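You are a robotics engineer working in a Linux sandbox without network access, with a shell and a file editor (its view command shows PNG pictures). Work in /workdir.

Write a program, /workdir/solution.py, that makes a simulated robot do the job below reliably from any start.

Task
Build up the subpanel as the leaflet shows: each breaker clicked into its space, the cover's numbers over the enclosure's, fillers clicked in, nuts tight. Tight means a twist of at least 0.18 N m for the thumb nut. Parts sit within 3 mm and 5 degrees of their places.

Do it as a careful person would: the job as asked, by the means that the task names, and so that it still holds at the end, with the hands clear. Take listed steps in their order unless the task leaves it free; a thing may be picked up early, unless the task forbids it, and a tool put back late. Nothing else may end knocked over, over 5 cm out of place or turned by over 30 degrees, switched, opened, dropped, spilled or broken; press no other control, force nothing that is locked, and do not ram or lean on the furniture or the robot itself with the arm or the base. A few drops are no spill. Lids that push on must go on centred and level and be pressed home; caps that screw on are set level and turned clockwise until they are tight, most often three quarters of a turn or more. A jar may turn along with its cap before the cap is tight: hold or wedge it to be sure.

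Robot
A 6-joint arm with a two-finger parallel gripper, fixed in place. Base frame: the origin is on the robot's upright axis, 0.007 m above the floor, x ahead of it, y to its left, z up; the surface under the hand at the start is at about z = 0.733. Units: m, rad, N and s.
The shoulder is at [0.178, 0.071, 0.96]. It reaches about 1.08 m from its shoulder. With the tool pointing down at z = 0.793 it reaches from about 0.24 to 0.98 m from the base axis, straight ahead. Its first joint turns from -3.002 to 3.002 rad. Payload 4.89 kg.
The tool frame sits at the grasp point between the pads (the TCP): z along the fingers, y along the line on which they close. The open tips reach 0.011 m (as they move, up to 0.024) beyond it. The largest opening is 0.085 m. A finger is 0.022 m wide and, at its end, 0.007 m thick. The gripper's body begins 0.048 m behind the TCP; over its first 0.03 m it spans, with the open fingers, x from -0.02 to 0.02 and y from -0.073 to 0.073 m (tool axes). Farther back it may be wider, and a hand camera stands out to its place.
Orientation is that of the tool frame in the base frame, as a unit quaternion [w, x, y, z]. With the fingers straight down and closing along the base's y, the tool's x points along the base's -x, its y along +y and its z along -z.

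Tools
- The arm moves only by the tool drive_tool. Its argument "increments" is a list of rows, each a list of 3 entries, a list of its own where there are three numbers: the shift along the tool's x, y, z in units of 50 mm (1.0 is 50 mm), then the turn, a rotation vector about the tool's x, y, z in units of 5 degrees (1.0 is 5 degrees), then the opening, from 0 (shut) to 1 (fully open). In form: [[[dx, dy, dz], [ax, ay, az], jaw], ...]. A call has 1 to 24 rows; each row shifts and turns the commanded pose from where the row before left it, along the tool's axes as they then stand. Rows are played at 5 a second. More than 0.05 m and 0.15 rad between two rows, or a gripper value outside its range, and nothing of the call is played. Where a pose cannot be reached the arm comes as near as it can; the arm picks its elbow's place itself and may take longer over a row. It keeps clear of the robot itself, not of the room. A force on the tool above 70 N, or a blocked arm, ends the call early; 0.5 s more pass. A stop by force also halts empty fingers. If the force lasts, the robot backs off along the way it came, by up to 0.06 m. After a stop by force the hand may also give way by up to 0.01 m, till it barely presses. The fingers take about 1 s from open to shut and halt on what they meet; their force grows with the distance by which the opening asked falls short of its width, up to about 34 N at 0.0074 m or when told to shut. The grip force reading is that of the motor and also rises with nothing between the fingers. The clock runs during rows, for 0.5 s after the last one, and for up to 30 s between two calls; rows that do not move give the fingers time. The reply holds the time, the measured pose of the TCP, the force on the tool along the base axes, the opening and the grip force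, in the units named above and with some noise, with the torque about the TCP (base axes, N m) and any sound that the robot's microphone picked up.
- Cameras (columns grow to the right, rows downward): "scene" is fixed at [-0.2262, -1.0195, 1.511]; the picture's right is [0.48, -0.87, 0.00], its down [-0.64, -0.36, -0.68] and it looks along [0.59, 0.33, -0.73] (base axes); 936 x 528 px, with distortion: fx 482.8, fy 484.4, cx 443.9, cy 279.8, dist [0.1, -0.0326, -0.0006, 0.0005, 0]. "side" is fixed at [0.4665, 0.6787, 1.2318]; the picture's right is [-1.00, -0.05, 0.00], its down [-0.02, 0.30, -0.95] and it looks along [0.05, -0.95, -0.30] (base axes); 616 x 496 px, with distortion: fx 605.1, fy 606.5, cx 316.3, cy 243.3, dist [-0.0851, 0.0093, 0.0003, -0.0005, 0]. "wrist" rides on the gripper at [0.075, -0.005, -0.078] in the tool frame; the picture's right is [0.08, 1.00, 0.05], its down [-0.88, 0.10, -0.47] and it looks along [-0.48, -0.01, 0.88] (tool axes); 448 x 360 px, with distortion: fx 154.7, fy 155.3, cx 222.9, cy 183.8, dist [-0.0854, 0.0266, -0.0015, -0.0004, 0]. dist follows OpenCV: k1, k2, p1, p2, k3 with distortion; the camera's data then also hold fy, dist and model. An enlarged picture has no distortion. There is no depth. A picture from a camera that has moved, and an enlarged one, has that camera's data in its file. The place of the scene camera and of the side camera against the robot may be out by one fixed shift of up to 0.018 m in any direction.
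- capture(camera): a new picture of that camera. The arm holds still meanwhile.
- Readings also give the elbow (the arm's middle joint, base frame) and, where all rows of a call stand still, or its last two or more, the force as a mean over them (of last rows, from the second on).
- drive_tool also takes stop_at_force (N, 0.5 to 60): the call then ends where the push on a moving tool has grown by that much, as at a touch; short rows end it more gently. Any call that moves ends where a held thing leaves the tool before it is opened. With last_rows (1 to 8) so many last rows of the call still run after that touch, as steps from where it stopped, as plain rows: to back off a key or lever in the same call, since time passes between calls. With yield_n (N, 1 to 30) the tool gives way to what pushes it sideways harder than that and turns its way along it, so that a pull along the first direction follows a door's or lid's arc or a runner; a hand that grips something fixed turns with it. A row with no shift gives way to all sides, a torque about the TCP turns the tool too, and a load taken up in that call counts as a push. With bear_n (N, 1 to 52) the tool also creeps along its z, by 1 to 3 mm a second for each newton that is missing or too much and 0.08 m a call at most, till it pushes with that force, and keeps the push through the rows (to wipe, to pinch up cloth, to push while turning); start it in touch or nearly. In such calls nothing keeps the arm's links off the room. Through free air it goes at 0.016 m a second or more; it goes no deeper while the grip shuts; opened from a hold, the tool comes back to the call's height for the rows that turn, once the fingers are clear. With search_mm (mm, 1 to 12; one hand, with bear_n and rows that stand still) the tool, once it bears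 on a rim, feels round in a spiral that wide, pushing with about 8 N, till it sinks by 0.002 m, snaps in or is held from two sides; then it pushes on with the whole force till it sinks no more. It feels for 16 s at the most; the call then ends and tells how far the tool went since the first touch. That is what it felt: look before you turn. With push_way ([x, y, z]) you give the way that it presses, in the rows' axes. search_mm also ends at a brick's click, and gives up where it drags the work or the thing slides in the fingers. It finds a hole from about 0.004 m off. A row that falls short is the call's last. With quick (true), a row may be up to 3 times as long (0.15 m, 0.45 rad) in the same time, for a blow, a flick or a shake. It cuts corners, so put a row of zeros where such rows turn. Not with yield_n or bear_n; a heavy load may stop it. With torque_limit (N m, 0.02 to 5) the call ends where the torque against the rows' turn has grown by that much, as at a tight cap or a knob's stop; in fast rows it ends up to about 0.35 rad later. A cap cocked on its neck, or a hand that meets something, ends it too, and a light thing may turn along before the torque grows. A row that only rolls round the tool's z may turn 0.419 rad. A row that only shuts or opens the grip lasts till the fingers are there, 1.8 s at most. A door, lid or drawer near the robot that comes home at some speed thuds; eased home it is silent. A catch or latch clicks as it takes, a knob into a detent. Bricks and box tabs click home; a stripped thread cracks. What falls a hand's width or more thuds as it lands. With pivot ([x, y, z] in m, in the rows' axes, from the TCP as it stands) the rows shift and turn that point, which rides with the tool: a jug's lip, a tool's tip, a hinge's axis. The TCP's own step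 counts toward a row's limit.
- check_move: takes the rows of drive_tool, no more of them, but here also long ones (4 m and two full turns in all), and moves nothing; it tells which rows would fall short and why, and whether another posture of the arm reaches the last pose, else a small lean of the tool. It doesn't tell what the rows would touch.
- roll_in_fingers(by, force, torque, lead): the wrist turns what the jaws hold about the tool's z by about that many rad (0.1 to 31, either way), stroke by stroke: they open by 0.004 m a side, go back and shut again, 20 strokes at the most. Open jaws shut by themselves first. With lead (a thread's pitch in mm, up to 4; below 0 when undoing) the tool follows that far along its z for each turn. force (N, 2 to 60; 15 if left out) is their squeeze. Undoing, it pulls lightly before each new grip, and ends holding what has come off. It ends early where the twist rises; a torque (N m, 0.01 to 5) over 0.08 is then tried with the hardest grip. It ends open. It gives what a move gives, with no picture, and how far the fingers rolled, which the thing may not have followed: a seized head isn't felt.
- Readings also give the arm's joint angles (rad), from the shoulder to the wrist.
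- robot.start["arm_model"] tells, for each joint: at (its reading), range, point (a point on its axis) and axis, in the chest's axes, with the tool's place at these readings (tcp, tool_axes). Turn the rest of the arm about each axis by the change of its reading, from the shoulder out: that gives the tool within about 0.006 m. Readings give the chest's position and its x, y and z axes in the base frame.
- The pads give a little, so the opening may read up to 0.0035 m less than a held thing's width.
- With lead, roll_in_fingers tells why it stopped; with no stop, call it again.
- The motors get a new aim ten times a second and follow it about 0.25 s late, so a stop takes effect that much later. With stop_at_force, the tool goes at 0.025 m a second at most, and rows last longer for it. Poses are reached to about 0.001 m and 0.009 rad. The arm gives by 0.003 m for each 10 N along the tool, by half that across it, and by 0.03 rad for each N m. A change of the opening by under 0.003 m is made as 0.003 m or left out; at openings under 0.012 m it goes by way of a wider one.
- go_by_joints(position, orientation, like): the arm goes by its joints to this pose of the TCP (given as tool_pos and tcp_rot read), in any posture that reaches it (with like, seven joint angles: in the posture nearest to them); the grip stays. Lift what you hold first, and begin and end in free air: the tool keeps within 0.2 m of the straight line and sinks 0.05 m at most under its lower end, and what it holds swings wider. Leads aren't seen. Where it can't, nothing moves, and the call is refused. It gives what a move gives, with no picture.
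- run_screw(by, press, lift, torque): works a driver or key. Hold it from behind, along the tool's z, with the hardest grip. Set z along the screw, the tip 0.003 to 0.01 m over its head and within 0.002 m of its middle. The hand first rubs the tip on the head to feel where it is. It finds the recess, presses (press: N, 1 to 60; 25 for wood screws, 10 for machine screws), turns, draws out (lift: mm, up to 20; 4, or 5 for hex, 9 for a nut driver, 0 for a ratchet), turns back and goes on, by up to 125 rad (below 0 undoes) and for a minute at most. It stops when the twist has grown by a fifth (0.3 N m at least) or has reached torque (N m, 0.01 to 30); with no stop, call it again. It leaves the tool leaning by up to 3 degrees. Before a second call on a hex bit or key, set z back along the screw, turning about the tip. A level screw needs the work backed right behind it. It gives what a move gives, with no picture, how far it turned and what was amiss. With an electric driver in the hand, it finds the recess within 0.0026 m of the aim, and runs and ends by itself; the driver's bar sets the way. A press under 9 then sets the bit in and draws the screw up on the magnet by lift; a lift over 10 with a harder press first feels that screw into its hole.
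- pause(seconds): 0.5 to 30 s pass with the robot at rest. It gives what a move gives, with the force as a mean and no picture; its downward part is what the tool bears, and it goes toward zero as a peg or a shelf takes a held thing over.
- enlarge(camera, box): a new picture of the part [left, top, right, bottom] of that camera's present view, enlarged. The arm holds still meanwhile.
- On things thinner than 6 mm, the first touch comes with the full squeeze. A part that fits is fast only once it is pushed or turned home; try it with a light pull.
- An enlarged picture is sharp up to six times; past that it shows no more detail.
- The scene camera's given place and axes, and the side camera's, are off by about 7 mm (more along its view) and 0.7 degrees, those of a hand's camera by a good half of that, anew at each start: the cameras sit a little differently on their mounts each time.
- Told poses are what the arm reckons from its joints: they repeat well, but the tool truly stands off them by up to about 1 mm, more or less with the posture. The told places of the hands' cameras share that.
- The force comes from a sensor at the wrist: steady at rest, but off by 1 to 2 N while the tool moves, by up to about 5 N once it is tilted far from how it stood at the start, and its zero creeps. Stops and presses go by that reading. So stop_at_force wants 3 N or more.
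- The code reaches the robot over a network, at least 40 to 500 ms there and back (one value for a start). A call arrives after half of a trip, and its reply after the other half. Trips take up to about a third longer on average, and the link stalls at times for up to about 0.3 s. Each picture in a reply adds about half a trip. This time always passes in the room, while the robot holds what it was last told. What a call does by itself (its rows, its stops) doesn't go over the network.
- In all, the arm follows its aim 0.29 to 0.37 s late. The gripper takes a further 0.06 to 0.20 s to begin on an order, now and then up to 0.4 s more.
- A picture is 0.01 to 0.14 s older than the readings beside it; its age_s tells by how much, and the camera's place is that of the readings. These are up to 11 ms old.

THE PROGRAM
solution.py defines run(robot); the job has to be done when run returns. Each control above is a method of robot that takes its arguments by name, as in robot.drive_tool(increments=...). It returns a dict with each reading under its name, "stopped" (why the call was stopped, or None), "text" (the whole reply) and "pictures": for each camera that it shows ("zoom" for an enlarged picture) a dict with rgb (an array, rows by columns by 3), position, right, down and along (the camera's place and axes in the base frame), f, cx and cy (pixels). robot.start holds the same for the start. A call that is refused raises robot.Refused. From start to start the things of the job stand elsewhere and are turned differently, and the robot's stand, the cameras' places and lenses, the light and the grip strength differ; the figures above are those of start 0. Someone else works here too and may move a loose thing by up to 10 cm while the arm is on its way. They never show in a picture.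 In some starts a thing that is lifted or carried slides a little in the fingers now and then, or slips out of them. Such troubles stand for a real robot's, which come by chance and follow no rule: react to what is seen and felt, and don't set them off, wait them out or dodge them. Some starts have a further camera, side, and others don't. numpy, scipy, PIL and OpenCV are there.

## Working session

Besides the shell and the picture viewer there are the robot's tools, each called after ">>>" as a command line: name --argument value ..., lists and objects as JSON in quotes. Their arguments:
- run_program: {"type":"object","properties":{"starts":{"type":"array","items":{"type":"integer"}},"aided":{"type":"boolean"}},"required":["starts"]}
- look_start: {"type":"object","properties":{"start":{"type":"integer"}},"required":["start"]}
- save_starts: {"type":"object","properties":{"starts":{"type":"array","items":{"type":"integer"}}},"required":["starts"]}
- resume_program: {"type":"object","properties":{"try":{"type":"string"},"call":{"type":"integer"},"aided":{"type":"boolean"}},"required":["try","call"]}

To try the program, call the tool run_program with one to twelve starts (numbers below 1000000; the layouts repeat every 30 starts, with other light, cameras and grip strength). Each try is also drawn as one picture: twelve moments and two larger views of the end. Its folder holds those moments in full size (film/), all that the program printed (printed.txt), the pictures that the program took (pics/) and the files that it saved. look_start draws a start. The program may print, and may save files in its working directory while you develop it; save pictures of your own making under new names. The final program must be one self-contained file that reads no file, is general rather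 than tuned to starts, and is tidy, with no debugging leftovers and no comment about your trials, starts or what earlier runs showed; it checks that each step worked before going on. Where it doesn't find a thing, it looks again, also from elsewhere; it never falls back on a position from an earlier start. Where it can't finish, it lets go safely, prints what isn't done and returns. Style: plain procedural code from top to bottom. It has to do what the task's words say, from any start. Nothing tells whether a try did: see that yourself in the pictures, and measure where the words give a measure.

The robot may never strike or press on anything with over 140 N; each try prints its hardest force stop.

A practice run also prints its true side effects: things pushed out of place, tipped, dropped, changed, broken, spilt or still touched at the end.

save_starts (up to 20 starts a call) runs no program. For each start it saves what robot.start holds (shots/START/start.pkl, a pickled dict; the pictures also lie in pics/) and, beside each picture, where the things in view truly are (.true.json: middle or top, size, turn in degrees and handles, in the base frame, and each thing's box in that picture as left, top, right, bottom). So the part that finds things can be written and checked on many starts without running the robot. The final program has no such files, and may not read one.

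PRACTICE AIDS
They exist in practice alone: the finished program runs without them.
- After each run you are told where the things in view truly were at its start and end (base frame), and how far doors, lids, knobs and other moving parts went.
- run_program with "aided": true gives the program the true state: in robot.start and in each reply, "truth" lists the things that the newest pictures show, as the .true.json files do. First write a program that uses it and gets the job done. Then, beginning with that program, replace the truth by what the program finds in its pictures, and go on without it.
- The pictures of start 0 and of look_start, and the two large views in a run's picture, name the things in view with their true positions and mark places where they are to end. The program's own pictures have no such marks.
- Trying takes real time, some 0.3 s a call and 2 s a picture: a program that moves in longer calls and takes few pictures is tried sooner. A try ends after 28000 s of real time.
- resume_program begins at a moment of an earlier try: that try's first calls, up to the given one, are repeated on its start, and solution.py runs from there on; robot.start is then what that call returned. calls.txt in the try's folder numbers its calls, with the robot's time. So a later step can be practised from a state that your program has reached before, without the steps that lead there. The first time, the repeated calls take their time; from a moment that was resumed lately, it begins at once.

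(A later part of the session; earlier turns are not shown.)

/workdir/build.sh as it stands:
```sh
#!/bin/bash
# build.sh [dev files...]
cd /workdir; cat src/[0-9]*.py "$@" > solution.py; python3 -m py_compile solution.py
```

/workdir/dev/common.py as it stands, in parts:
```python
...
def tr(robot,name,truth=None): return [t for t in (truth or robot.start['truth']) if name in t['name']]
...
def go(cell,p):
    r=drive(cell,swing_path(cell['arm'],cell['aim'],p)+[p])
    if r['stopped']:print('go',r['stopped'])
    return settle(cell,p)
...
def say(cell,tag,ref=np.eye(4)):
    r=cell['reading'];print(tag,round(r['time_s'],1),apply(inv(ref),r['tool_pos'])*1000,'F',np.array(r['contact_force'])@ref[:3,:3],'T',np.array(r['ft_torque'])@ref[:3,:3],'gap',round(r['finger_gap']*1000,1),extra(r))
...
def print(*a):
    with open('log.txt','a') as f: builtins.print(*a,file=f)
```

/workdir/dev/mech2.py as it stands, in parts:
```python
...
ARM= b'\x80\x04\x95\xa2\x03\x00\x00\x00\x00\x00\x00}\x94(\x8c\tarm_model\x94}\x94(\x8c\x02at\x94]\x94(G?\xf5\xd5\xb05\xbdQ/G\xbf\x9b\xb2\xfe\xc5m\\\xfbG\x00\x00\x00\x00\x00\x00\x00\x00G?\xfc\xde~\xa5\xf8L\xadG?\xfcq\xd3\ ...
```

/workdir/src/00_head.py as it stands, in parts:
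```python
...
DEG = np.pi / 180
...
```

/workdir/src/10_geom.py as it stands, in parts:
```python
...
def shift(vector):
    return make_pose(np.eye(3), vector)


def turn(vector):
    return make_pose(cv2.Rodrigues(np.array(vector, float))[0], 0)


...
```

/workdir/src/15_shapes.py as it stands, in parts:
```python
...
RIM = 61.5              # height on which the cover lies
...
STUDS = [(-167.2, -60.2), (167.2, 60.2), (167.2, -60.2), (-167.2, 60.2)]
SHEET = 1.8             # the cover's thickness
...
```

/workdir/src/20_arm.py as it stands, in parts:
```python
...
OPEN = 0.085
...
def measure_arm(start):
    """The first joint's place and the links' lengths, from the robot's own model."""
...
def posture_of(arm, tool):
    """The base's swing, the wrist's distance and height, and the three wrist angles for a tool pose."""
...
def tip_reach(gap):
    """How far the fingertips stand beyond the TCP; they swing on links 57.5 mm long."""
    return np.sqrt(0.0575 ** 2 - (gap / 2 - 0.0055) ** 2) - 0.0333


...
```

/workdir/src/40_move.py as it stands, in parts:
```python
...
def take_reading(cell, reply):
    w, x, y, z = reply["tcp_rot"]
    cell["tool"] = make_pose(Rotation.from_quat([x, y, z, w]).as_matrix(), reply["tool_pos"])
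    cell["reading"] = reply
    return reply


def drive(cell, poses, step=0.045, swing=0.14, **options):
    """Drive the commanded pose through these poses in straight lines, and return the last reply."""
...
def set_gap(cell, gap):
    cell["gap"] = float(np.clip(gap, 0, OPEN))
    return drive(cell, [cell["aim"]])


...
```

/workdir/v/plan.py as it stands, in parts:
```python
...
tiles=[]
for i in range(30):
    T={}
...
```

```bash
cd /workdir && cut -c1-330 runs/011*/log.txt
```

```text
grip 76.5 [-0.   0.  32.9] F [-0.36  0.27  0.6 ] T [-0.03 -0.06  0.01] gap 8.5 {}
lift 79.0 [  0.18  -0.36 163.2 ] F [-0.09  0.18 -0.5 ] T [-0.04 -0.03  0.  ] gap 8.5 {}
touch 0 3 89.7 [0.16 2.86 6.04] F [0.18 0.41 0.6 ] T [-0.05  0.03  0.02] gap 8.5 {'stopped': 'stopped in row 6: the force on the tool chang'}
touch 0 2 93.3 [-0.57  2.02  5.74] F [-0.21  0.73  0.1 ] T [-0.1  -0.05  0.01] gap 8.5 {'stopped': 'stopped in row 6: the force on the tool chang'}
touch 0 1 97.1 [-0.33  0.93  4.74] F [-0.01 -0.14  0.1 ] T [-0.04 -0.02  0.02] gap 8.5 {'stopped': 'stopped in row 7: the force on the tool chang'}
touch 0 -1 101.6 [ 0.12 -1.54  5.64] F [0.29 0.75 0.4 ] T [-0.02  0.02  0.01] gap 8.5 {'stopped': 'stopped in row 6: the force on the tool chang'}
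touch 0 -2 106.2 [-0.22 -1.43  4.94] F [-0.38  0.47  0.1 ] T [-0.01 -0.06  0.03] gap 8.5 {'stopped': 'stopped in row 6: the force on the tool chang'}
touch 0 -3 110.8 [ 0.69 -3.52  6.24] F [0.11 0.34 0.8 ] T [-0.04  0.02  0.01] gap 8.5 {'stopped': 'stopped in row 6: the force on the tool chang'}
touch 10 115.8 [0.5  0.06 2.34] F [0.04 0.42 1.  ] T [-0.03  0.    0.  ] gap 8.5 {'stopped': 'stopped in row 8: the force on the tool chang'}
p 116.7 [0.58 0.12 2.24] F [0.17 0.27 3.  ] T [-0.03  0.05  0.  ] gap 8.5 {}
p 117.7 [0.67 0.32 2.14] F [-0.18 -0.41  7.2 ] T [-0.    0.05  0.01] gap 8.5 {}
p 118.6 [0.5  0.06 2.14] F [0.59 0.86 9.4 ] T [-0.03  0.04 -0.01] gap 8.5 {}
p 119.6 [0.75 0.39 1.94] F [-0.57 -0.72 13.4 ] T [-0.05  0.06  0.  ] gap 8.5 {}
p 120.5 [ 0.91 -0.13  0.94] F [-0.04 -0.42 14.1 ] T [-0.16  0.09  0.  ] gap 8.5 {'heard': 'snap'}
u 121.5 [ 0.91 -0.13  0.94] F [-1.2  -1.23 11.9 ] T [-0.14  0.05 -0.01] gap 8.5 {}
u 122.4 [ 0.91 -0.13  1.04] F [-0.3  -0.11  7.5 ] T [-0.11  0.06  0.01] gap 8.5 {}
u 123.4 [ 0.91 -0.13  1.04] F [0.14 0.63 3.1 ] T [-0.05  0.01 -0.01] gap 8.5 {}
u 124.3 [ 0.61 -0.24  1.74] F [-0.29  0.67 -2.5 ] T [-0.07 -0.03  0.  ] gap 8.5 {}
[{'name': 'filler plate', 'centre': [0.648, 0.313, 0.809], 'size': [0.026, 0.05, 0.021], 'yaw': -39.0, 'tilt': 0, 'foot_top_z': [0.799, 0.82]}, {'name': 'filler plate', 'centre': [0.512, 0.23, 0.747], 'size': [0.026, 0.05, 0.021], 'yaw': -106.0, 'tilt': 0, 'foot_top_z': [0.737, 0.758]}]
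grip 136.3 [-0.34  0.11 33.3 ] F [-0.15  0.16 -0.8 ] T [-0.02 -0.02  0.02] gap 8.5 {}
lift 138.8 [  0.14  -0.48 162.8 ] F [-0.33  0.43 -1.2 ] T [-0.08 -0.05  0.02] gap 8.5 {}
touch 11 147.7 [0.14 0.79 2.44] F [ 0.13 -0.16  0.2 ] T [-0.    0.02  0.01] gap 8.5 {'stopped': 'stopped in row 8: the force on the tool chang'}
p 148.7 [0.14 0.79 2.34] F [-0.36 -0.67  3.9 ] T [-0.02  0.04  0.  ] gap 8.5 {}
p 149.6 [0.16 0.93 2.24] F [-0.77 -1.27  6.  ] T [-0.03  0.02 -0.01] gap 8.5 {}
p 150.6 [0.16 0.93 2.24] F [-0.96 -1.68  8.1 ] T [-0.05  0.04 -0.01] gap 8.5 {}
p 151.5 [0.31 1.06 1.14] F [-0.44 -1.52 11.  ] T [-0.16  0.24  0.03] gap 8.5 {'heard': 'snap'}
u 152.5 [0.31 1.06 1.14] F [-0.04 -1.06  6.4 ] T [-0.11  0.2   0.02] gap 8.5 {}
u 153.4 [0.31 1.06 1.14] F [ 0.47 -0.26  2.  ] T [-0.06  0.17  0.02] gap 8.5 {}
u 154.4 [0.24 0.99 1.14] F [ 0.86  0.05 -2.7 ] T [-0.05  0.17  0.02] gap 8.5 {}
[{'name': 'filler plate', 'centre': [0.649, 0.314, 0.809], 'size': [0.026, 0.05, 0.021], 'yaw': -39.0, 'tilt': 0, 'foot_top_z': [0.799, 0.82]}, {'name': 'filler plate', 'centre': [0.67, 0.297, 0.809], 'size': [0.026, 0.05, 0.021], 'yaw': -39.0, 'tilt': 0, 'foot_top_z': [0.799, 0.82]}]
ngrip 164.1 [ 0.31 -0.39 28.8 ] F [ 0.47  0.38 -0.1 ] T [-0.07  0.06  0.02] gap 26.0 {}
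touch 0 3 177.6 [ 0.32  2.92 15.2 ] F [-0.    0.64  0.3 ] T [-0.12  0.01  0.02] gap 26.0 {'stopped': 'stopped in row 6: the force on the tool chang'}
  up 178.7 [ 0.45  2.76 22.2 ] F [-0.53  0.34 -0.7 ] T [-0.06 -0.07 -0.01] gap 26.0 {}
touch 0 2 181.4 [-0.32  2.27 15.1 ] F [-0.11  0.3   0.2 ] T [-0.05 -0.05  0.02] gap 26.0 {'stopped': 'stopped in row 6: the force on the tool chang'}
  up 182.4 [ 0.5  1.9 22.1] F [ 0.03  0.28 -1.4 ] T [-0.05 -0.   -0.01] gap 26.0 {}
touch 0 1 185.3 [ 0.02  0.74 15.3 ] F [0.26 0.47 0.  ] T [-0.05  0.03  0.  ] gap 26.0 {'stopped': 'stopped in row 7: the force on the tool chang'}
  up 186.3 [-0.11  0.9  21.4 ] F [-0.46  0.4  -0.6 ] T [-0.06 -0.06  0.01] gap 26.0 {}
touch 0 -1 189.2 [ 1.11 -1.08 13.3 ] F [ 1.06  0.6  -1.  ] T [-0.13 -0.01 -0.01] gap 26.0 {'stopped': 'stopped in row 7: the force on the tool chang'}
  up 190.3 [-0.8  -0.95 22.7 ] F [ 0.23  0.19 -1.  ] T [-0.05  0.04  0.01] gap 26.0 {}
touch 0 -2 194.6 [ 1.15 -2.08  9.2 ] F [ 0.17  0.27 -0.9 ] T [-0.06  0.06  0.01] gap 26.0 {'stopped': 'stopped in row 9: the force on the tool chang'}
  up 195.9 [-0.88 -2.43 22.  ] F [ 0.47  0.38 -1.3 ] T [-0.05  0.08  0.02] gap 26.0 {}
touch 0 -3 199.6 [-0.09 -3.72 15.4 ] F [0.09 0.2  0.4 ] T [-0.05  0.03  0.  ] gap 26.0 {'stopped': 'stopped in row 7: the force on the tool chang'}
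  up 200.7 [ 0.31 -3.27 21.7 ] F [ 0.29  0.75 -0.9 ] T [-0.1   0.03  0.01] gap 26.0 {}
touch 2 0 203.5 [ 1.87 -1.23 13.6 ] F [-1.09 -0.88 -1.  ] T [-0.1  -0.03 -0.05] gap 26.0 {'stopped': 'stopped in row 7: the force on the tool chang'}
  up 204.6 [ 2.38  0.85 22.6 ] F [ 0.26  1.11 -1.4 ] T [-0.17  0.03 -0.03] gap 26.0 {}
touch 1 0 207.5 [ 1.16  1.41 15.1 ] F [ 0.15  0.77 -0.1 ] T [-0.1   0.03  0.01] gap 26.0 {'stopped': 'stopped in row 7: the force on the tool chang'}
  up 208.5 [ 1.54 -0.34 21.7 ] F [-0.05  0.86 -1.3 ] T [-0.15  0.01 -0.01] gap 26.0 {}
touch -1 0 211.2 [-0.62  0.1  15.2 ] F [0.26 0.47 0.5 ] T [-0.06  0.04  0.  ] gap 26.0 {'stopped': 'stopped in row 6: the force on the tool chang'}
  up 212.3 [-1.32 -0.47 22.2 ] F [ 0.53  0.3  -1.1 ] T [-0.05  0.1  -0.02] gap 26.0 {}
touch -2 0 215.0 [-2.16 -0.38 15.2 ] F [-0.14  0.66 -0.2 ] T [-0.08 -0.03  0.01] gap 26.0 {'stopped': 'stopped in row 6: the force on the tool chang'}
  up 216.0 [-2.03 -0.53 21.9 ] F [ 0.21  0.69 -1.6 ] T [-0.09  0.03 -0.01] gap 26.0 {}
touch 218.8 [-0.55  0.02 15.  ] F [0.56 0.58 0.1 ] T [-0.08  0.09  0.01] gap 26.0 {'stopped': 'stopped in row 6: the force on the tool chang'}
roll 255.7 [ 0.82 -1.83 13.1 ] F [ 0.68  0.43 -0.2 ] T [-0.07  0.06 -0.01] gap 38.7 {'fingers rolled': 6.283, 'strokes': 3}
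time_s: 255.7
tool_pos: [0.3792, 0.4481, 0.8452]
tcp_rot: [0.003, 0.329, 0.944, 0.0]
contact_force: [0.8, -0.1, -0.2]
mean force: [0.87, 0.01, -0.08]
ft_torque: [-0.02, 0.09, -0.01]
finger_gap: 0.0387
grip_force: 0.1
joint angles: [0.707, 0.36, 0.0, 1.974, 2.337, 1.574, 1.377]
elbow: [0.1691, 0.103, 1.3579]
chest position: [-0.0, 0.0001, 0.96]
chest axes: [[1.0, 0.0, 0.0], [0.0, 1.0, 0.0], [0.0, 0.0, 1.0]]
fingers rolled: 6.283
strokes: 3
[{'name': 'thumb nut', 'centre': [0.379, 0.448, 0.816], 'size': [0.026, 0.026, 0.015], 'yaw': 8.0, 'tilt': 0, 'foot_top_z': [0.809, 0.823]}]
roll 257.2 [ 0.86 -2.05 15.2 ] F [0.46 1.02 1.  ] T [-0.04  0.06 -0.03] gap 0.0 {'stopped': 'the grip shut on nothing', 'fingers rolled': 0.0, 'strokes': 0}
[{'name': 'thumb nut', 'centre': [0.379, 0.448, 0.816], 'size': [0.026, 0.026, 0.015], 'yaw': 8.0, 'tilt': 0, 'foot_top_z': [0.809, 0.823]}]
roll 259.5 [ 0.79 -2.11 15.3 ] F [0.62 0.5  0.3 ] T [-0.08  0.09 -0.02] gap 0.0 {'stopped': 'the jaws are shut, and hold nothing', 'fingers rolled': 0.0, 'strokes': 0}
[{'name': 'thumb nut', 'centre': [0.379, 0.448, 0.816], 'size': [0.026, 0.026, 0.015], 'yaw': 8.0, 'tilt': 0, 'foot_top_z': [0.809, 0.823]}]
roll 261.8 [ 0.79 -2.11 15.3 ] F [0.68 0.43 0.2 ] T [-0.08  0.08 -0.01] gap 0.0 {'stopped': 'the jaws are shut, and hold nothing', 'fingers rolled': 0.0, 'strokes': 0}
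[{'name': 'thumb nut', 'centre': [0.379, 0.448, 0.816], 'size': [0.026, 0.026, 0.015], 'yaw': 8.0, 'tilt': 0, 'foot_top_z': [0.809, 0.823]}]
roll 264.2 [ 0.79 -2.11 15.3 ] F [0.42 0.6  0.1 ] T [-0.08  0.07 -0.01] gap 0.0 {'stopped': 'the jaws are shut, and hold nothing', 'fingers rolled': 0.0, 'strokes': 0}
[{'name': 'thumb nut', 'centre': [0.379, 0.448, 0.816], 'size': [0.026, 0.026, 0.015], 'yaw': 8.0, 'tilt': 0, 'foot_top_z': [0.809, 0.823]}]
roll 266.5 [ 0.79 -2.11 15.3 ] F [0.47 0.38 0.4 ] T [-0.06  0.06 -0.01] gap 0.0 {'stopped': 'the jaws are shut, and hold nothing', 'fingers rolled': 0.0, 'strokes': 0}
[{'name': 'thumb nut', 'centre': [0.379, 0.448, 0.816], 'size': [0.026, 0.026, 0.015], 'yaw': 8.0, 'tilt': 0, 'foot_top_z': [0.809, 0.823]}]
roll 268.8 [ 0.79 -2.11 15.3 ] F [0.4  0.46 0.3 ] T [-0.08  0.07 -0.02] gap 0.0 {'stopped': 'the jaws are shut, and hold nothing', 'fingers rolled': 0.0, 'strokes': 0}
[{'name': 'thumb nut', 'centre': [0.379, 0.448, 0.816], 'size': [0.026, 0.026, 0.015], 'yaw': 8.0, 'tilt': 0, 'foot_top_z': [0.809, 0.823]}]
roll 271.1 [ 0.79 -2.11 15.3 ] F [0.68 0.43 0.3 ] T [-0.06  0.11 -0.03] gap 0.0 {'stopped': 'the jaws are shut, and hold nothing', 'fingers rolled': 0.0, 'strokes': 0}
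[{'name': 'thumb nut', 'centre': [0.379, 0.448, 0.816], 'size': [0.026, 0.026, 0.015], 'yaw': 8.0, 'tilt': 0, 'foot_top_z': [0.809, 0.823]}]
roll 273.5 [ 0.79 -2.11 15.3 ] F [0.78 0.63 0.2 ] T [-0.1   0.1  -0.01] gap 0.0 {'stopped': 'the jaws are shut, and hold nothing', 'fingers rolled': 0.0, 'strokes': 0}
[{'name': 'thumb nut', 'centre': [0.379, 0.448, 0.816], 'size': [0.026, 0.026, 0.015], 'yaw': 8.0, 'tilt': 0, 'foot_top_z': [0.809, 0.823]}]
roll 275.8 [ 0.79 -2.11 15.3 ] F [0.47 0.38 0.3 ] T [-0.07  0.07 -0.01] gap 0.0 {'stopped': 'the jaws are shut, and hold nothing', 'fingers rolled': 0.0, 'strokes': 0}
[{'name': 'thumb nut', 'centre': [0.379, 0.448, 0.816], 'size': [0.026, 0.026, 0.015], 'yaw': 8.0, 'tilt': 0, 'foot_top_z': [0.809, 0.823]}]
roll 278.1 [ 0.79 -2.11 15.3 ] F [0.5  0.66 0.5 ] T [-0.09  0.07 -0.02] gap 0.0 {'stopped': 'the jaws are shut, and hold nothing', 'fingers rolled': 0.0, 'strokes': 0}
[{'name': 'thumb nut', 'centre': [0.379, 0.448, 0.816], 'size': [0.026, 0.026, 0.015], 'yaw': 8.0, 'tilt': 0, 'foot_top_z': [0.809, 0.823]}]
roll 280.5 [ 0.79 -2.11 15.3 ] F [0.65 0.78 0.1 ] T [-0.11  0.09 -0.03] gap 0.0 {'stopped': 'the jaws are shut, and hold nothing', 'fingers rolled': 0.0, 'strokes': 0}
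[{'name': 'thumb nut', 'centre': [0.379, 0.448, 0.816], 'size': [0.026, 0.026, 0.015], 'yaw': 8.0, 'tilt': 0, 'foot_top_z': [0.809, 0.823]}]
roll 282.8 [ 0.79 -2.11 15.3 ] F [0.65 0.78 0.3 ] T [-0.12  0.07 -0.03] gap 0.0 {'stopped': 'the jaws are shut, and hold nothing', 'fingers rolled': 0.0, 'strokes': 0}
[{'name': 'thumb nut', 'centre': [0.379, 0.448, 0.816], 'size': [0.026, 0.026, 0.015], 'yaw': 8.0, 'tilt': 0, 'foot_top_z': [0.809, 0.823]}]
roll 285.1 [ 0.79 -2.11 15.3 ] F [0.56 0.58 0.4 ] T [-0.09  0.08 -0.02] gap 0.0 {'stopped': 'the jaws are shut, and hold nothing', 'fingers rolled': 0.0, 'strokes': 0}
[{'name': 'thumb nut', 'centre': [0.379, 0.448, 0.816], 'size': [0.026, 0.026, 0.015], 'yaw': 8.0, 'tilt': 0, 'foot_top_z': [0.809, 0.823]}]
time_s: 285.1
tool_pos: [0.379, 0.4479, 0.8474]
tcp_rot: [0.003, 0.329, 0.944, 0.0]
contact_force: [0.8, 0.1, 0.4]
mean force: [0.91, 0.03, 0.23]
ft_torque: [-0.02, 0.12, -0.02]
finger_gap: 0.0
grip_force: 52.7
joint angles: [0.707, 0.356, 0.0, 1.972, 2.332, 1.574, 1.377]
elbow: [0.1678, 0.1008, 1.3581]
chest position: [-0.0, 0.0001, 0.96]
chest axes: [[1.0, 0.0, 0.0], [0.0, 1.0, 0.0], [0.0, 0.0, 1.0]]
fingers rolled: 0.0
strokes: 0
stopped: the jaws are shut, and hold nothing
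ngrip 294.4 [ 1.01  1.46 45.  ] F [ 0.26  0.47 -0.6 ] T [-0.1   0.02 -0.02] gap 0.0 {}
touch 303.6 [-0.45 -0.15 10.5 ] F [0.39 0.31 0.5 ] T [-0.03 -0.01  0.02] gap 0.0 {'stopped': 'stopped in row 9: the force on the tool chang'}
search 320.9 [ 2.17 -3.7  10.4 ] F [3.3  2.28 7.2 ] T [-0.07 -0.02 -0.03] gap 0.0 {'the tool went since the first touch': [-0.0004, -0.0042, 0.0]}
roll 323.3 [ 1.92 -4.03 10.4 ] F [ 0.71  0.71 -0.1 ] T [-0.11  0.09 -0.01] gap 0.0 {'stopped': 'the jaws are shut, and hold nothing', 'fingers rolled': 0.0, 'strokes': 0}
time_s: 323.3
tool_pos: [0.6501, 0.2259, 0.8425]
tcp_rot: [-0.002, 0.332, 0.943, 0.0]
contact_force: [1.0, 0.1, -0.1]
mean force: [1.87, 0.39, 1.93]
ft_torque: [-0.03, 0.14, -0.01]
finger_gap: 0.0
grip_force: 52.4
joint angles: [0.152, 0.52, 0.0, 1.721, 2.239, 1.569, 0.829]
elbow: [0.268, 0.0391, 1.329]
chest position: [-0.0, 0.0001, 0.96]
chest axes: [[1.0, 0.0, 0.0], [0.0, 1.0, 0.0], [0.0, 0.0, 1.0]]
stops so far: 1, the hardest at 86 N
fingers rolled: 0.0
strokes: 0
stopped: the jaws are shut, and hold nothing
[]
roll 325.6 [ 2.   -3.97 10.4 ] F [ 0.82  1.05 -0.1 ] T [-0.15  0.1  -0.01] gap 0.0 {'stopped': 'the jaws are shut, and hold nothing', 'fingers rolled': 0.0, 'strokes': 0}
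[]
roll 327.9 [ 2.   -3.97 10.4 ] F [0.74 0.99 0.1 ] T [-0.13  0.09  0.  ] gap 0.0 {'stopped': 'the jaws are shut, and hold nothing', 'fingers rolled': 0.0, 'strokes': 0}
[]
roll 330.2 [ 2.   -3.97 10.4 ] F [ 0.48  1.16 -0.1 ] T [-0.16  0.05 -0.01] gap 0.0 {'stopped': 'the jaws are shut, and hold nothing', 'fingers rolled': 0.0, 'strokes': 0}
[]
roll 332.6 [ 2.   -3.97 10.4 ] F [0.53 0.94 0.  ] T [-0.13  0.06 -0.01] gap 0.0 {'stopped': 'the jaws are shut, and hold nothing', 'fingers rolled': 0.0, 'strokes': 0}
[]
roll 334.9 [ 2.   -3.97 10.4 ] F [0.88 0.97 0.  ] T [-0.14  0.11 -0.01] gap 0.0 {'stopped': 'the jaws are shut, and hold nothing', 'fingers rolled': 0.0, 'strokes': 0}
[]
roll 337.2 [ 2.   -3.97 10.4 ] F [ 0.82  1.05 -0.1 ] T [-0.15  0.1   0.  ] gap 0.0 {'stopped': 'the jaws are shut, and hold nothing', 'fingers rolled': 0.0, 'strokes': 0}
[]
roll 339.5 [ 2.   -3.97 10.4 ] F [ 0.67  0.93 -0.2 ] T [-0.12  0.08  0.  ] gap 0.0 {'stopped': 'the jaws are shut, and hold nothing', 'fingers rolled': 0.0, 'strokes': 0}
[]
roll 341.9 [ 2.   -3.97 10.4 ] F [0.48 1.16 0.  ] T [-0.17  0.05  0.  ] gap 0.0 {'stopped': 'the jaws are shut, and hold nothing', 'fingers rolled': 0.0, 'strokes': 0}
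[]
roll 344.2 [ 2.   -3.97 10.4 ] F [0.6 1.  0. ] T [-0.16  0.08  0.  ] gap 0.0 {'stopped': 'the jaws are shut, and hold nothing', 'fingers rolled': 0.0, 'strokes': 0}
[]
roll 346.5 [ 2.   -3.97 10.4 ] F [0.53 0.94 0.  ] T [-0.13  0.07 -0.02] gap 0.0 {'stopped': 'the jaws are shut, and hold nothing', 'fingers rolled': 0.0, 'strokes': 0}
[]
roll 348.8 [ 2.   -3.97 10.4 ] F [ 0.35  1.31 -0.6 ] T [-0.18  0.03 -0.01] gap 0.0 {'stopped': 'the jaws are shut, and hold nothing', 'fingers rolled': 0.0, 'strokes': 0}
[]
roll 351.2 [ 2.   -3.97 10.4 ] F [ 0.68  1.07 -0.1 ] T [-0.16  0.07  0.  ] gap 0.0 {'stopped': 'the jaws are shut, and hold nothing', 'fingers rolled': 0.0, 'strokes': 0}
[]
roll 353.5 [ 2.   -3.97 10.4 ] F [0.67 0.93 0.  ] T [-0.13  0.09 -0.01] gap 0.0 {'stopped': 'the jaws are shut, and hold nothing', 'fingers rolled': 0.0, 'strokes': 0}
[]
time_s: 353.5
tool_pos: [0.6502, 0.2259, 0.8425]
tcp_rot: [-0.002, 0.332, 0.943, 0.001]
contact_force: [1.1, 0.3, 0.0]
mean force: [1.08, 0.29, -0.17]
ft_torque: [-0.05, 0.15, -0.01]
finger_gap: 0.0
grip_force: 52.0
joint angles: [0.152, 0.52, 0.0, 1.721, 2.239, 1.569, 0.829]
elbow: [0.268, 0.0391, 1.329]
chest position: [-0.0, 0.0001, 0.96]
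chest axes: [[1.0, 0.0, 0.0], [0.0, 1.0, 0.0], [0.0, 0.0, 1.0]]
stops so far: 1, the hardest at 86 N
fingers rolled: 0.0
strokes: 0
stopped: the jaws are shut, and hold nothing
```

```bash
cd /workdir
grep -n ' 216.0' runs/011_start6/calls.txt
cat > dev/mech3.py <<'E'
def run(robot):
    st=pickle.loads(ARM)
    cell=dict(robot=robot,arm=measure_arm(st),correction=np.eye(4),gap=0)
    take_reading(cell,robot.pause(seconds=.5));cell['aim']=cell['tool']
    u=.376/360;E=shift([.555,.389,.737])@turn(-39*DEG*Z)
    G=shift((5*u+tip_reach(24*u))*Z)@turn(np.pi*Y)
    S=E@shift(np.r_[STUDS[0],RIM+SHEET]*u)@shift([.001,-.002,0]);ref=S@shift(G[:3,3])
    def at(z,roll):
        p=shift(z*Z)@S@G
        return p@turn((roll-posture_of(cell['arm'],p)[5])*Z)
    def roll(a,step=.3,down=0,**o):
        n=int(np.ceil(abs(a)/step))
        r=take_reading(cell,robot.drive_tool(increments=[[[0,0,down/n/.05],[0,0,a/n/(5*DEG)],cell['gap']/OPEN]]*n,**o))
        cell['aim']=cell['tool'] if r['stopped'] or 'bear_n' in o else cell['aim']@turn(a*Z)@shift(down*Z)
        say(cell,'roll %.2f'%r['joint angles'][6],ref);return r
    go(cell,at(.022,-2.8))
    drive(cell,[at(0,-2.8)],step=.002,stop_at_force=4);say(cell,'touch',ref)
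    r=drive(cell,[cell['aim']]*3,bear_n=6,search_mm=3);say(cell,'search',ref);print(r['text'][-200:])
    done=False
    for stroke in range(6):
        for k in range(5):
            r=roll(1.1,bear_n=4,torque_limit=.12)
            if r['stopped']:done=True;print(r['stopped']);break
        if done:break
        set_gap(cell,.036);say(cell,'open',ref);roll(-5.5,step=.41);set_gap(cell,0);say(cell,'shut',ref)
    for k in range(22):
        r=roll(.04)
        if r['stopped'] or 'heard' in r:break
    set_gap(cell,.036)
    drive(cell,[shift(.08*Z)@cell['aim']]);p=robot.capture(camera='wrist');print([t for t in tr(robot,'nut',p['truth']) if norm(t['centre'][:2]-S[:2,3])<.03])
E
tail -1 dev/mech2.py >> dev/mech3.py
./build.sh dev/common.py dev/mech3.py
```

```text
176:176 216.0 s drive_tool
```

>>> resume_program --try "011_start6" --call 176 --aided true

```text
start 6: the program ran to its end; ended at 344 s after 73 calls; force stops 0; side effects: none; picture: runs/012_start6/film.png
truly, at the start (base frame, m): subpanel enclosure middle [0.555, 0.389, 0.778], turned -39.0 degrees; subpanel cover middle [0.911, 0.185, 0.75], turned -123.0 degrees; green breaker middle [0.315, 0.745, 0.763], turned -56.0 degrees; red breaker middle [0.461, 0.763, 0.75], turned -67.0 degrees; red breaker middle [0.047, 0.621, 0.75], turned -114.0 degrees; blue breaker middle [0.318, 0.644, 0.775], turned -60.0 degrees; yellow breaker middle [0.138, 0.706, 0.75], turned 86.0 degrees; yellow breaker middle [0.309, 0.389, 0.75], turned -31.0 degrees; blue breaker middle [0.239, 0.546, 0.75], turned -63.0 degrees; red breaker middle [0.374, 0.535, 0.75], turned -179.0 degrees; blue breaker middle [0.177, 0.457, 0.75], turned -58.0 degrees; filler plate middle [0.401, 0.317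, 0.747], turned -116.0 degrees; filler plate middle [0.512, 0.23, 0.747], turned -106.0 degrees; thumb nut middle [0.451, 0.21, 0.744], turned 19.0 degrees; thumb nut middle [0.62, 0.172, 0.744], turned -136.0 degrees; thumb nut middle [0.794, 0.373, 0.744], turned 43.0 degrees
truly, at the end (base frame, m): subpanel enclosure middle [0.557, 0.386, 0.778], turned -38.0 degrees; subpanel cover middle [0.557, 0.386, 0.814], turned -39.0 degrees; green breaker middle [0.315, 0.745, 0.763], turned -56.0 degrees; red breaker middle [0.461, 0.763, 0.75], turned -67.0 degrees; red breaker middle [0.047, 0.621, 0.75], turned -114.0 degrees; blue breaker middle [0.588, 0.361, 0.784], turned -39.0 degrees; yellow breaker middle [0.138, 0.706, 0.75], turned 86.0 degrees; yellow breaker middle [0.309, 0.389, 0.75], turned -31.0 degrees; blue breaker middle [0.239, 0.546, 0.75], turned -63.0 degrees; red breaker middle [0.374, 0.537, 0.75], turned -170.0 degrees; blue breaker middle [0.177, 0.457, 0.75], turned -58.0 degrees; filler plate middle [0.65, 0.311, 0.809], turned -39.0 degrees; filler plate middle [0.671, 0.295, 0.809], turned -39.0 degrees; thumb nut middle [0.381, 0.444, 0.812], turned 63.0 degrees; thumb nut middle [0.62, 0.172, 0.744], turned -136.0 degrees; thumb nut middle [0.794, 0.373, 0.744], turned 43.0 degrees
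```

```bash
cd /workdir && cut -c1-330 runs/012*/log.txt
```

```text
touch 229.2 [-0.06  0.01 13.8 ] F [ 0.23  0.19 -0.2 ] T [-0.04  0.07 -0.01] gap 26.0 {'stopped': 'stopped in row 8: the force on the tool chang'}
search 247.5 [ 2.46 -0.39  6.3 ] F [-3.61  3.51  4.4 ] T [-0.16 -0.03  0.03] gap 26.0 {'the tool went since the first touch': [0.0023, -0.0019, 0.0]}
e tool's z of: [5.76, -0.175]
the tool went since the first touch: [0.0023, -0.0019, 0.0]
chest position: [-0.0001, 0.0001, 0.96]
chest axes: [[1.0, 0.0, 0.0001], [0.0, 1.0, 0.0], [-0.0001, 0.0, 1.0]]
roll -1.71 249.2 [ 2.73 -0.56  6.1 ] F [-3.02  1.03  4.5 ] T [-0.12  0.12  0.02] gap 26.0 {}
roll -0.61 250.7 [3.42 0.   5.9 ] F [-0.47  3.6   4.1 ] T [-0.1   0.09  0.02] gap 26.0 {}
roll 0.48 252.3 [ 4.38 -0.38  5.5 ] F [4.07 2.91 4.3 ] T [-0.01  0.2   0.01] gap 26.0 {}
roll 1.58 253.8 [ 4.79 -1.21  5.4 ] F [ 4.18 -1.51  4.7 ] T [-0.09  0.12  0.  ] gap 26.0 {}
roll 2.69 255.4 [ 4.17 -1.71  5.3 ] F [ 1.5  -2.01  4.7 ] T [-0.34  0.48  0.03] gap 26.0 {}
open 256.9 [ 4.23 -1.79  5.3 ] F [-0.04  1.   -0.3 ] T [-0.15  0.02  0.01] gap 35.5 {}
roll -2.81 260.5 [ 3.31 -1.12  3.7 ] F [-0.05  0.22 -0.3 ] T [-0.06 -0.   -0.02] gap 35.5 {}
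shut 262.0 [ 3.71 -1.31  3.8 ] F [ 2.05 -0.78 -0.4 ] T [-0.06  0.01 -0.01] gap 25.5 {}
roll -1.71 263.6 [ 3.48 -0.85  3.6 ] F [0.59 0.86 2.2 ] T [-0.14  0.06  0.03] gap 25.5 {}
roll -0.61 265.1 [ 3.68 -0.95  3.4 ] F [3.51 2.97 0.3 ] T [-0.27  0.26  0.01] gap 25.5 {}
roll 0.49 266.7 [ 4.2  -1.43  2.9 ] F [3.4  2.63 1.3 ] T [-0.27  0.23  0.02] gap 25.5 {}
roll 1.59 268.2 [ 4.23 -1.79  2.7 ] F [ 2.95 -2.37  5.5 ] T [-0.16  0.06  0.02] gap 25.5 {}
roll 2.69 269.8 [ 3.72 -1.95  2.6 ] F [ 1.74 -1.68  3.5 ] T [-0.22 -0.14  0.02] gap 25.5 {}
open 271.6 [ 3.72 -1.95  2.6 ] F [0.03 0.28 0.1 ] T [-0.07 -0.01  0.01] gap 36.0 {}
roll -2.81 275.1 [ 3.59 -1.79  1.5 ] F [0.04 1.06 0.  ] T [-0.14  0.    0.  ] gap 36.0 {}
shut 276.6 [ 3.59 -1.79  1.7 ] F [0.64 0.64 0.2 ] T [-0.13  0.03 -0.01] gap 26.0 {}
roll -1.71 278.2 [ 3.48 -1.49  1.5 ] F [0.89 0.33 1.8 ] T [-0.26 -0.04  0.03] gap 26.0 {}
roll -0.61 279.8 [ 3.64 -1.37  1.3 ] F [ 0.16 -0.51  5.6 ] T [-0.23  0.22  0.02] gap 26.0 {}
roll 0.49 281.3 [ 3.98 -1.48  1.1 ] F [2.08 1.56 1.7 ] T [-0.29  0.27  0.  ] gap 26.0 {}
roll 1.59 282.9 [ 3.97 -1.62  0.8 ] F [ 4.16 -1.01  4.9 ] T [-0.41  0.44  0.01] gap 26.0 {}
roll 2.69 284.4 [ 3.67 -1.73  0.6 ] F [ 2.74 -1.64  4.3 ] T [-0.2  -0.02  0.01] gap 26.0 {}
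open 285.8 [ 3.58 -1.93 -0.3 ] F [-0.07  0.72 -0.1 ] T [-0.11  0.01  0.01] gap 36.5 {}
roll -2.81 289.3 [ 3.54 -1.57 -0.3 ] F [ 0.53  0.94 -0.5 ] T [-0.13  0.08 -0.02] gap 36.5 {}
shut 290.8 [ 3.61 -1.65 -0.2 ] F [ 0.37  0.81 -0.1 ] T [-0.11 -0.    0.  ] gap 25.5 {}
roll -1.71 292.4 [ 3.54 -1.57 -0.4 ] F [-0.09 -0.84  4.5 ] T [-0.16  0.09  0.01] gap 25.5 {}
roll -0.61 293.9 [ 3.54 -1.57 -0.5 ] F [1.73 2.95 0.3 ] T [-0.33  0.23  0.02] gap 25.5 {}
roll 0.49 295.5 [ 3.54 -1.57 -0.7 ] F [0.89 0.33 3.9 ] T [-0.23  0.16  0.02] gap 25.5 {}
roll 1.59 297.0 [ 3.62 -1.51 -0.8 ] F [ 0.36 -2.03  7.6 ] T [-0.16  0.18  0.02] gap 25.5 {}
roll 2.69 298.6 [ 3.62 -1.51 -1.  ] F [1.67 0.32 2.8 ] T [-0.22  0.37  0.01] gap 25.5 {}
open 299.9 [ 3.48 -2.13 -2.6 ] F [0.28 0.61 0.1 ] T [-0.08  0.04 -0.02] gap 36.0 {}
roll -2.81 303.5 [ 3.75 -1.66 -2.6 ] F [ 0.63 -0.14 -0.6 ] T [0.04 0.08 0.  ] gap 36.0 {}
shut 305.0 [ 3.61 -1.65 -2.5 ] F [-0.17  0.37 -0.4 ] T [ 0.01  0.07 -0.01] gap 26.0 {}
roll -1.71 306.6 [ 3.73 -1.81 -2.7 ] F [-0.81 -0.91  4.6 ] T [-0.33 -0.14  0.01] gap 26.0 {}
roll -0.61 308.2 [ 3.65 -1.87 -2.8 ] F [ 0.21 -0.73  3.8 ] T [-0.4   0.22  0.02] gap 26.0 {}
roll 0.49 309.8 [ 3.51 -1.85 -3.  ] F [ 1.1 -0.4  4.6] T [-0.4   0.28  0.01] gap 26.0 {}
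roll 1.59 311.3 [ 3.37 -1.84 -3.1 ] F [0.58 0.08 2.3 ] T [-0.2   0.21  0.02] gap 26.0 {}
roll 2.69 312.9 [ 3.53 -1.71 -3.3 ] F [0.39 0.31 2.  ] T [-0.11  0.05  0.  ] gap 26.0 {}
open 314.0 [ 3.56 -1.43 -4.4 ] F [ 0.32  1.03 -0.7 ] T [-0.15  0.04  0.  ] gap 36.5 {}
roll -2.81 317.7 [ 3.47 -1.64 -5.  ] F [ 0.51  0.8  -0.4 ] T [-0.13  0.09 -0.01] gap 36.5 {}
shut 319.2 [ 3.59 -1.79 -4.4 ] F [ 1.38 -1.07  1.8 ] T [0.02 0.   0.  ] gap 25.5 {}
roll -2.62 320.3 [ 3.59 -1.79 -4.4 ] F [ 1.08  1.52 -0.7 ] T [-0.21  0.01 -0.06] gap 25.5 {'stopped': 'stopped in row 3: the torque grew by the amou'}
stopped in row 3: the torque grew by the amount asked; the commanded pose is now the measured one
roll -2.61 321.2 [ 3.59 -1.79 -4.4 ] F [ 0.67  0.29 -0.1 ] T [-0.03  0.1   0.02] gap 25.5 {}
roll -2.57 322.2 [ 3.59 -1.79 -4.4 ] F [ 0.34  1.17 -0.8 ] T [-0.17  0.05  0.05] gap 25.5 {}
roll -2.53 323.1 [ 3.59 -1.79 -4.4 ] F [ 0.82  1.05 -0.5 ] T [-0.16  0.1   0.03] gap 25.5 {}
roll -2.49 324.1 [ 3.59 -1.79 -4.4 ] F [ 0.07  0.7  -0.6 ] T [-0.12 -0.02  0.04] gap 25.5 {}
roll -2.45 325.0 [ 3.67 -1.73 -4.4 ] F [ 0.67  0.93 -0.3 ] T [-0.15  0.1   0.04] gap 25.5 {}
roll -2.41 325.9 [ 3.67 -1.73 -4.4 ] F [ 0.47  0.38 -0.3 ] T [-0.07  0.06  0.05] gap 25.5 {}
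roll -2.37 326.9 [ 3.67 -1.73 -4.4 ] F [ 0.78  0.63 -1.  ] T [-0.12  0.1   0.04] gap 25.5 {}
roll -2.33 327.9 [ 3.67 -1.73 -4.4 ] F [ 0.7   0.57 -0.8 ] T [-0.08  0.09  0.05] gap 25.5 {}
roll -2.29 328.8 [ 3.67 -1.73 -4.4 ] F [ 0.01  0.78 -0.6 ] T [-0.11  0.    0.02] gap 25.5 {}
roll -2.25 329.8 [ 3.67 -1.73 -4.4 ] F [ 0.53  0.94 -0.4 ] T [-0.12  0.06  0.04] gap 25.5 {}
roll -2.21 330.7 [ 3.67 -1.73 -4.4 ] F [ 0.37  0.81 -0.3 ] T [-0.1   0.04  0.01] gap 25.5 {}
roll -2.17 331.6 [ 3.67 -1.73 -4.4 ] F [-0.02  0.5  -0.6 ] T [-0.05 -0.03  0.05] gap 25.5 {}
roll -2.13 332.6 [ 3.67 -1.73 -4.4 ] F [ 0.63  1.28 -0.4 ] T [-0.2   0.09  0.04] gap 25.5 {}
roll -2.09 333.5 [ 3.61 -1.65 -4.4 ] F [ 0.39  0.31 -0.5 ] T [-0.04  0.05  0.06] gap 25.5 {}
roll -2.05 334.5 [ 3.61 -1.65 -4.4 ] F [ 0.84  0.55 -0.4 ] T [-0.12  0.15  0.08] gap 25.5 {}
roll -2.01 335.4 [ 3.61 -1.65 -4.4 ] F [ 0.32  1.03 -0.4 ] T [-0.29  0.19  0.06] gap 25.5 {}
roll -1.97 336.4 [ 3.61 -1.65 -4.4 ] F [ 0.64  0.64 -0.6 ] T [-0.11  0.08  0.12] gap 25.5 {}
roll -1.94 337.3 [ 3.61 -1.65 -4.4 ] F [ 1.11  0.38 -0.8 ] T [-0.1  0.1  0.1] gap 25.5 {}
roll -1.89 338.3 [ 3.61 -1.65 -4.4 ] F [ 0.36  0.67 -0.1 ] T [-0.15  0.02  0.08] gap 25.5 {}
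roll -1.85 339.3 [ 3.61 -1.65 -4.4 ] F [ 0.89  0.33 -0.9 ] T [-0.11  0.14  0.18] gap 25.5 {}
roll -1.82 340.3 [ 3.67 -1.73 -4.4 ] F [ 1.09  0.88 -0.9 ] T [-0.25  0.31  0.22] gap 25.5 {}
roll -1.78 341.2 [ 3.61 -1.65 -4.4 ] F [ 0.97  0.4  -0.6 ] T [-0.09  0.11  0.3 ] gap 25.5 {}
[{'name': 'thumb nut', 'centre': [0.381, 0.444, 0.812], 'size': [0.026, 0.026, 0.015], 'yaw': 63.0, 'tilt': 0, 'foot_top_z': [0.805, 0.819]}]
```

```bash
cd /workdir
grep -n ' 341.2' runs/012_start6/calls.txt
python3 - <<'E'
s=open('/workdir/dev/mech3.py').read()
a=s.index("    go(cell,at(.022");b=s.index("    for k in range(22)")
open('/workdir/dev/mech4.py','w').write(s[:a]+s[b:].replace('range(22)','range(30)').replace("r=roll(.04)","r=roll(.05 if k<15 else .2)"))
E
./build.sh dev/common.py dev/mech4.py
```

```text
246:246 341.2 s drive_tool
```

>>> resume_program --try "012_start6" --call 246 --aided true

```text
start 6: the program ran to its end; ended at 374 s after 34 calls; force stops 0; side effects: none; picture: runs/013_start6/film.png
truly, at the start (base frame, m): subpanel enclosure middle [0.555, 0.389, 0.778], turned -39.0 degrees; subpanel cover middle [0.911, 0.185, 0.75], turned -123.0 degrees; green breaker middle [0.315, 0.745, 0.763], turned -56.0 degrees; red breaker middle [0.461, 0.763, 0.75], turned -67.0 degrees; red breaker middle [0.047, 0.621, 0.75], turned -114.0 degrees; blue breaker middle [0.318, 0.644, 0.775], turned -60.0 degrees; yellow breaker middle [0.138, 0.706, 0.75], turned 86.0 degrees; yellow breaker middle [0.309, 0.389, 0.75], turned -31.0 degrees; blue breaker middle [0.239, 0.546, 0.75], turned -63.0 degrees; red breaker middle [0.374, 0.535, 0.75], turned -179.0 degrees; blue breaker middle [0.177, 0.457, 0.75], turned -58.0 degrees;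 filler plate middle [0.401, 0.317, 0.747], turned -116.0 degrees; filler plate middle [0.512, 0.23, 0.747], turned -106.0 degrees; thumb nut middle [0.451, 0.21, 0.744], turned 19.0 degrees; thumb nut middle [0.62, 0.172, 0.744], turned -136.0 degrees; thumb nut middle [0.794, 0.373, 0.744], turned 43.0 degrees
truly, at the end (base frame, m): subpanel enclosure middle [0.556, 0.384, 0.778], turned -39.0 degrees; subpanel cover middle [0.556, 0.385, 0.814], turned -39.0 degrees; green breaker middle [0.315, 0.745, 0.763], turned -56.0 degrees; red breaker middle [0.461, 0.763, 0.75], turned -67.0 degrees; red breaker middle [0.047, 0.621, 0.75], turned -114.0 degrees; blue breaker middle [0.587, 0.36, 0.784], turned -39.0 degrees; yellow breaker middle [0.138, 0.706, 0.75], turned 86.0 degrees; yellow breaker middle [0.309, 0.389, 0.75], turned -31.0 degrees; blue breaker middle [0.239, 0.546, 0.75], turned -63.0 degrees; red breaker middle [0.374, 0.537, 0.75], turned -170.0 degrees; blue breaker middle [0.177, 0.457, 0.75], turned -58.0 degrees; filler plate middle [0.648, 0.31, 0.809], turned -39.0 degrees; filler plate middle [0.669, 0.293, 0.809], turned -40.0 degrees; thumb nut middle [0.381, 0.444, 0.811], turned -151.0 degrees; thumb nut middle [0.62, 0.172, 0.744], turned -136.0 degrees; thumb nut middle [0.794, 0.373, 0.744], turned 43.0 degrees
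```

```bash
cd /workdir && cut -c1-330 runs/013*/log.txt
```

```text
roll -1.73 343.2 [ 3.67 -1.73 -4.1 ] F [1.26 1.15 0.2 ] T [-0.33  0.26  0.35] gap 25.5 {}
roll -1.68 344.3 [ 3.67 -1.73 -4.1 ] F [ 1.05  1.24 -0.4 ] T [-0.33  0.2   0.37] gap 25.5 {}
roll -1.64 345.2 [ 3.67 -1.73 -4.1 ] F [ 0.84  1.19 -1.  ] T [-0.31  0.2   0.38] gap 25.5 {}
roll -1.59 346.2 [ 3.67 -1.73 -4.1 ] F [1.46 1.7  0.  ] T [-0.42  0.21  0.58] gap 25.5 {}
roll -1.54 347.1 [ 3.61 -1.65 -4.1 ] F [ 1.4   1.13 -0.4 ] T [-0.31  0.27  0.5 ] gap 25.5 {}
roll -1.49 348.1 [ 3.61 -1.65 -4.1 ] F [ 1.05  1.24 -0.3 ] T [-0.32  0.24  0.53] gap 25.5 {}
roll -1.44 349.0 [ 3.61 -1.65 -4.1 ] F [ 1.6   1.68 -0.5 ] T [-0.39  0.33  0.55] gap 25.5 {}
roll -1.39 350.0 [ 3.61 -1.65 -4.1 ] F [ 1.32  1.71 -0.7 ] T [-0.35  0.31  0.6 ] gap 25.3 {}
roll -1.33 350.9 [ 3.61 -1.65 -4.1 ] F [0.6 1.  0.4] T [-0.35  0.19  0.27] gap 25.3 {}
roll -1.28 351.9 [ 3.54 -1.57 -4.1 ] F [ 1.18  1.08 -0.3 ] T [-0.31  0.27  0.21] gap 25.3 {}
roll -1.23 352.8 [ 3.54 -1.57 -4.1 ] F [ 0.91  1.9  -0.1 ] T [-0.4   0.23  0.31] gap 25.3 {}
roll -1.19 353.8 [ 3.54 -1.57 -4.1 ] F [ 0.63  1.28 -0.5 ] T [-0.28  0.17  0.37] gap 25.3 {}
roll -1.13 354.7 [ 3.54 -1.57 -4.1 ] F [ 1.25  1.79 -0.2 ] T [-0.35  0.24  0.44] gap 25.3 {}
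roll -1.09 355.8 [ 3.54 -1.57 -4.1 ] F [ 0.62  1.14 -0.8 ] T [-0.28  0.15  0.49] gap 25.3 {}
roll -1.04 356.7 [ 3.48 -1.49 -4.1 ] F [0.9  0.47 0.1 ] T [-0.07  0.09  0.57] gap 25.3 {}
roll -0.82 357.7 [ 3.35 -1.34 -4.1 ] F [-1.92  2.69 -0.1 ] T [-0.27  0.18  0.09] gap 25.3 {}
roll -0.62 358.6 [ 3.28 -1.4  -4.2 ] F [-1.61  2.94 -0.3 ] T [-0.32  0.25  0.11] gap 25.3 {}
roll -0.43 359.6 [ 3.34 -1.48 -4.2 ] F [-1.95  3.05 -0.4 ] T [-0.27  0.19  0.23] gap 25.3 {}
roll -0.22 360.5 [ 3.39 -1.7  -4.1 ] F [-2.5   2.61 -0.1 ] T [-0.24  0.05  0.05] gap 25.3 {}
roll -0.02 361.4 [ 3.45 -1.78 -4.2 ] F [ 1.27  2.57 -0.7 ] T [-0.4   0.21  0.06] gap 25.3 {}
roll 0.17 362.4 [ 3.37 -1.84 -4.1 ] F [ 1.79  1.45 -0.5 ] T [-0.27  0.35  0.07] gap 25.3 {}
roll 0.37 363.3 [ 3.31 -1.76 -4.2 ] F [ 0.24  0.97 -0.2 ] T [-0.13 -0.06  0.14] gap 25.3 {}
roll 0.58 364.3 [ 3.31 -1.76 -4.1 ] F [-0.37  1.25 -0.8 ] T [-0.09 -0.07  0.08] gap 25.3 {}
roll 0.77 365.2 [ 3.33 -1.62 -4.1 ] F [-0.13  1.44 -0.5 ] T [-0.24 -0.04  0.07] gap 25.3 {}
roll 0.98 366.2 [ 3.25 -1.68 -4.1 ] F [-0.17  1.8  -0.3 ] T [-0.29  0.14  0.07] gap 25.3 {}
roll 1.17 367.1 [ 3.25 -1.68 -4.1 ] F [-1.71  4.02  0.1 ] T [-0.4   0.21  0.18] gap 25.3 {}
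roll 1.37 368.1 [ 3.25 -1.68 -4.1 ] F [-1.51  3.93 -0.7 ] T [-0.34  0.25  0.2 ] gap 25.3 {}
roll 1.57 369.0 [ 3.33 -1.62 -4.1 ] F [-1.64  3.3  -0.1 ] T [-0.27  0.26  0.19] gap 25.3 {}
roll 1.77 370.0 [ 3.39 -1.7  -4.1 ] F [-1.69  3.52 -0.9 ] T [-0.35  0.23  0.24] gap 25.3 {}
roll 1.98 370.9 [ 3.33 -1.62 -4.1 ] F [ 0.57  1.36 -0.2 ] T [-0.28  0.22  0.15] gap 25.3 {}
[{'name': 'thumb nut', 'centre': [0.381, 0.444, 0.811], 'size': [0.026, 0.026, 0.015], 'yaw': -151.0, 'tilt': 0, 'foot_top_z': [0.804, 0.819]}]
```

```bash
cd /workdir && grep -n ' 370.9' runs/013_start6/calls.txt
python3 - <<'E'
s=open('/workdir/dev/mech3.py').read()
a=s.index("    go(cell,at(.022");b=s.index("    for k in range(22)")
open('/workdir/dev/mech4.py','w').write(s[:a]+"    set_gap(cell,.036);roll(-4.7,step=.41,down=-.002);set_gap(cell,0)\n"+s[b:].replace('range(22)','range(45)').replace("r=roll(.04)","r=roll(.12)"))
E
./build.sh dev/common.py dev/mech4.py
```

```text
277:277 370.9 s drive_tool
```

>>> resume_program --try "013_start6" --call 277 --aided true

```text
start 6: the program ran to its end; ended at 427 s after 52 calls; force stops 0; side effects: sp case hangs over the edge; picture: runs/014_start6/film.png
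truly, at the start (base frame, m): subpanel enclosure middle [0.555, 0.389, 0.778], turned -39.0 degrees; subpanel cover middle [0.911, 0.185, 0.75], turned -123.0 degrees; green breaker middle [0.315, 0.745, 0.763], turned -56.0 degrees; red breaker middle [0.461, 0.763, 0.75], turned -67.0 degrees; red breaker middle [0.047, 0.621, 0.75], turned -114.0 degrees; blue breaker middle [0.318, 0.644, 0.775], turned -60.0 degrees; yellow breaker middle [0.138, 0.706, 0.75], turned 86.0 degrees; yellow breaker middle [0.309, 0.389, 0.75], turned -31.0 degrees; blue breaker middle [0.239, 0.546, 0.75], turned -63.0 degrees; red breaker middle [0.374, 0.535, 0.75], turned -179.0 degrees; blue breaker middle [0.177, 0.457, 0.75], turned -58.0 degrees; filler plate middle [0.401, 0.317, 0.747], turned -116.0 degrees; filler plate middle [0.512, 0.23, 0.747], turned -106.0 degrees; thumb nut middle [0.451, 0.21, 0.744], turned 19.0 degrees; thumb nut middle [0.62, 0.172, 0.744], turned -136.0 degrees; thumb nut middle [0.794, 0.373, 0.744], turned 43.0 degrees
truly, at the end (base frame, m): subpanel enclosure middle [0.388, 0.26, 0.778], turned -108.0 degrees; subpanel cover middle [0.388, 0.26, 0.814], turned -108.0 degrees; green breaker middle [0.315, 0.745, 0.763], turned -56.0 degrees; red breaker middle [0.461, 0.763, 0.75], turned -67.0 degrees; red breaker middle [0.047, 0.621, 0.75], turned -114.0 degrees; blue breaker middle [0.376, 0.222, 0.784], turned -108.0 degrees; yellow breaker middle [0.138, 0.706, 0.75], turned 86.0 degrees; yellow breaker middle [0.305, 0.39, 0.75], turned -24.0 degrees; blue breaker middle [0.239, 0.546, 0.75], turned -63.0 degrees; red breaker middle [0.374, 0.537, 0.75], turned -170.0 degrees; blue breaker middle [0.177, 0.457, 0.75],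 turned -58.0 degrees; filler plate middle [0.351, 0.147, 0.809], turned -109.0 degrees; filler plate middle [0.342, 0.122, 0.809], turned -109.0 degrees; thumb nut middle [0.382, 0.445, 0.811], turned -61.0 degrees; thumb nut middle [0.603, 0.107, 0.744], turned -119.0 degrees; thumb nut middle [0.794, 0.373, 0.744], turned 43.0 degrees
```

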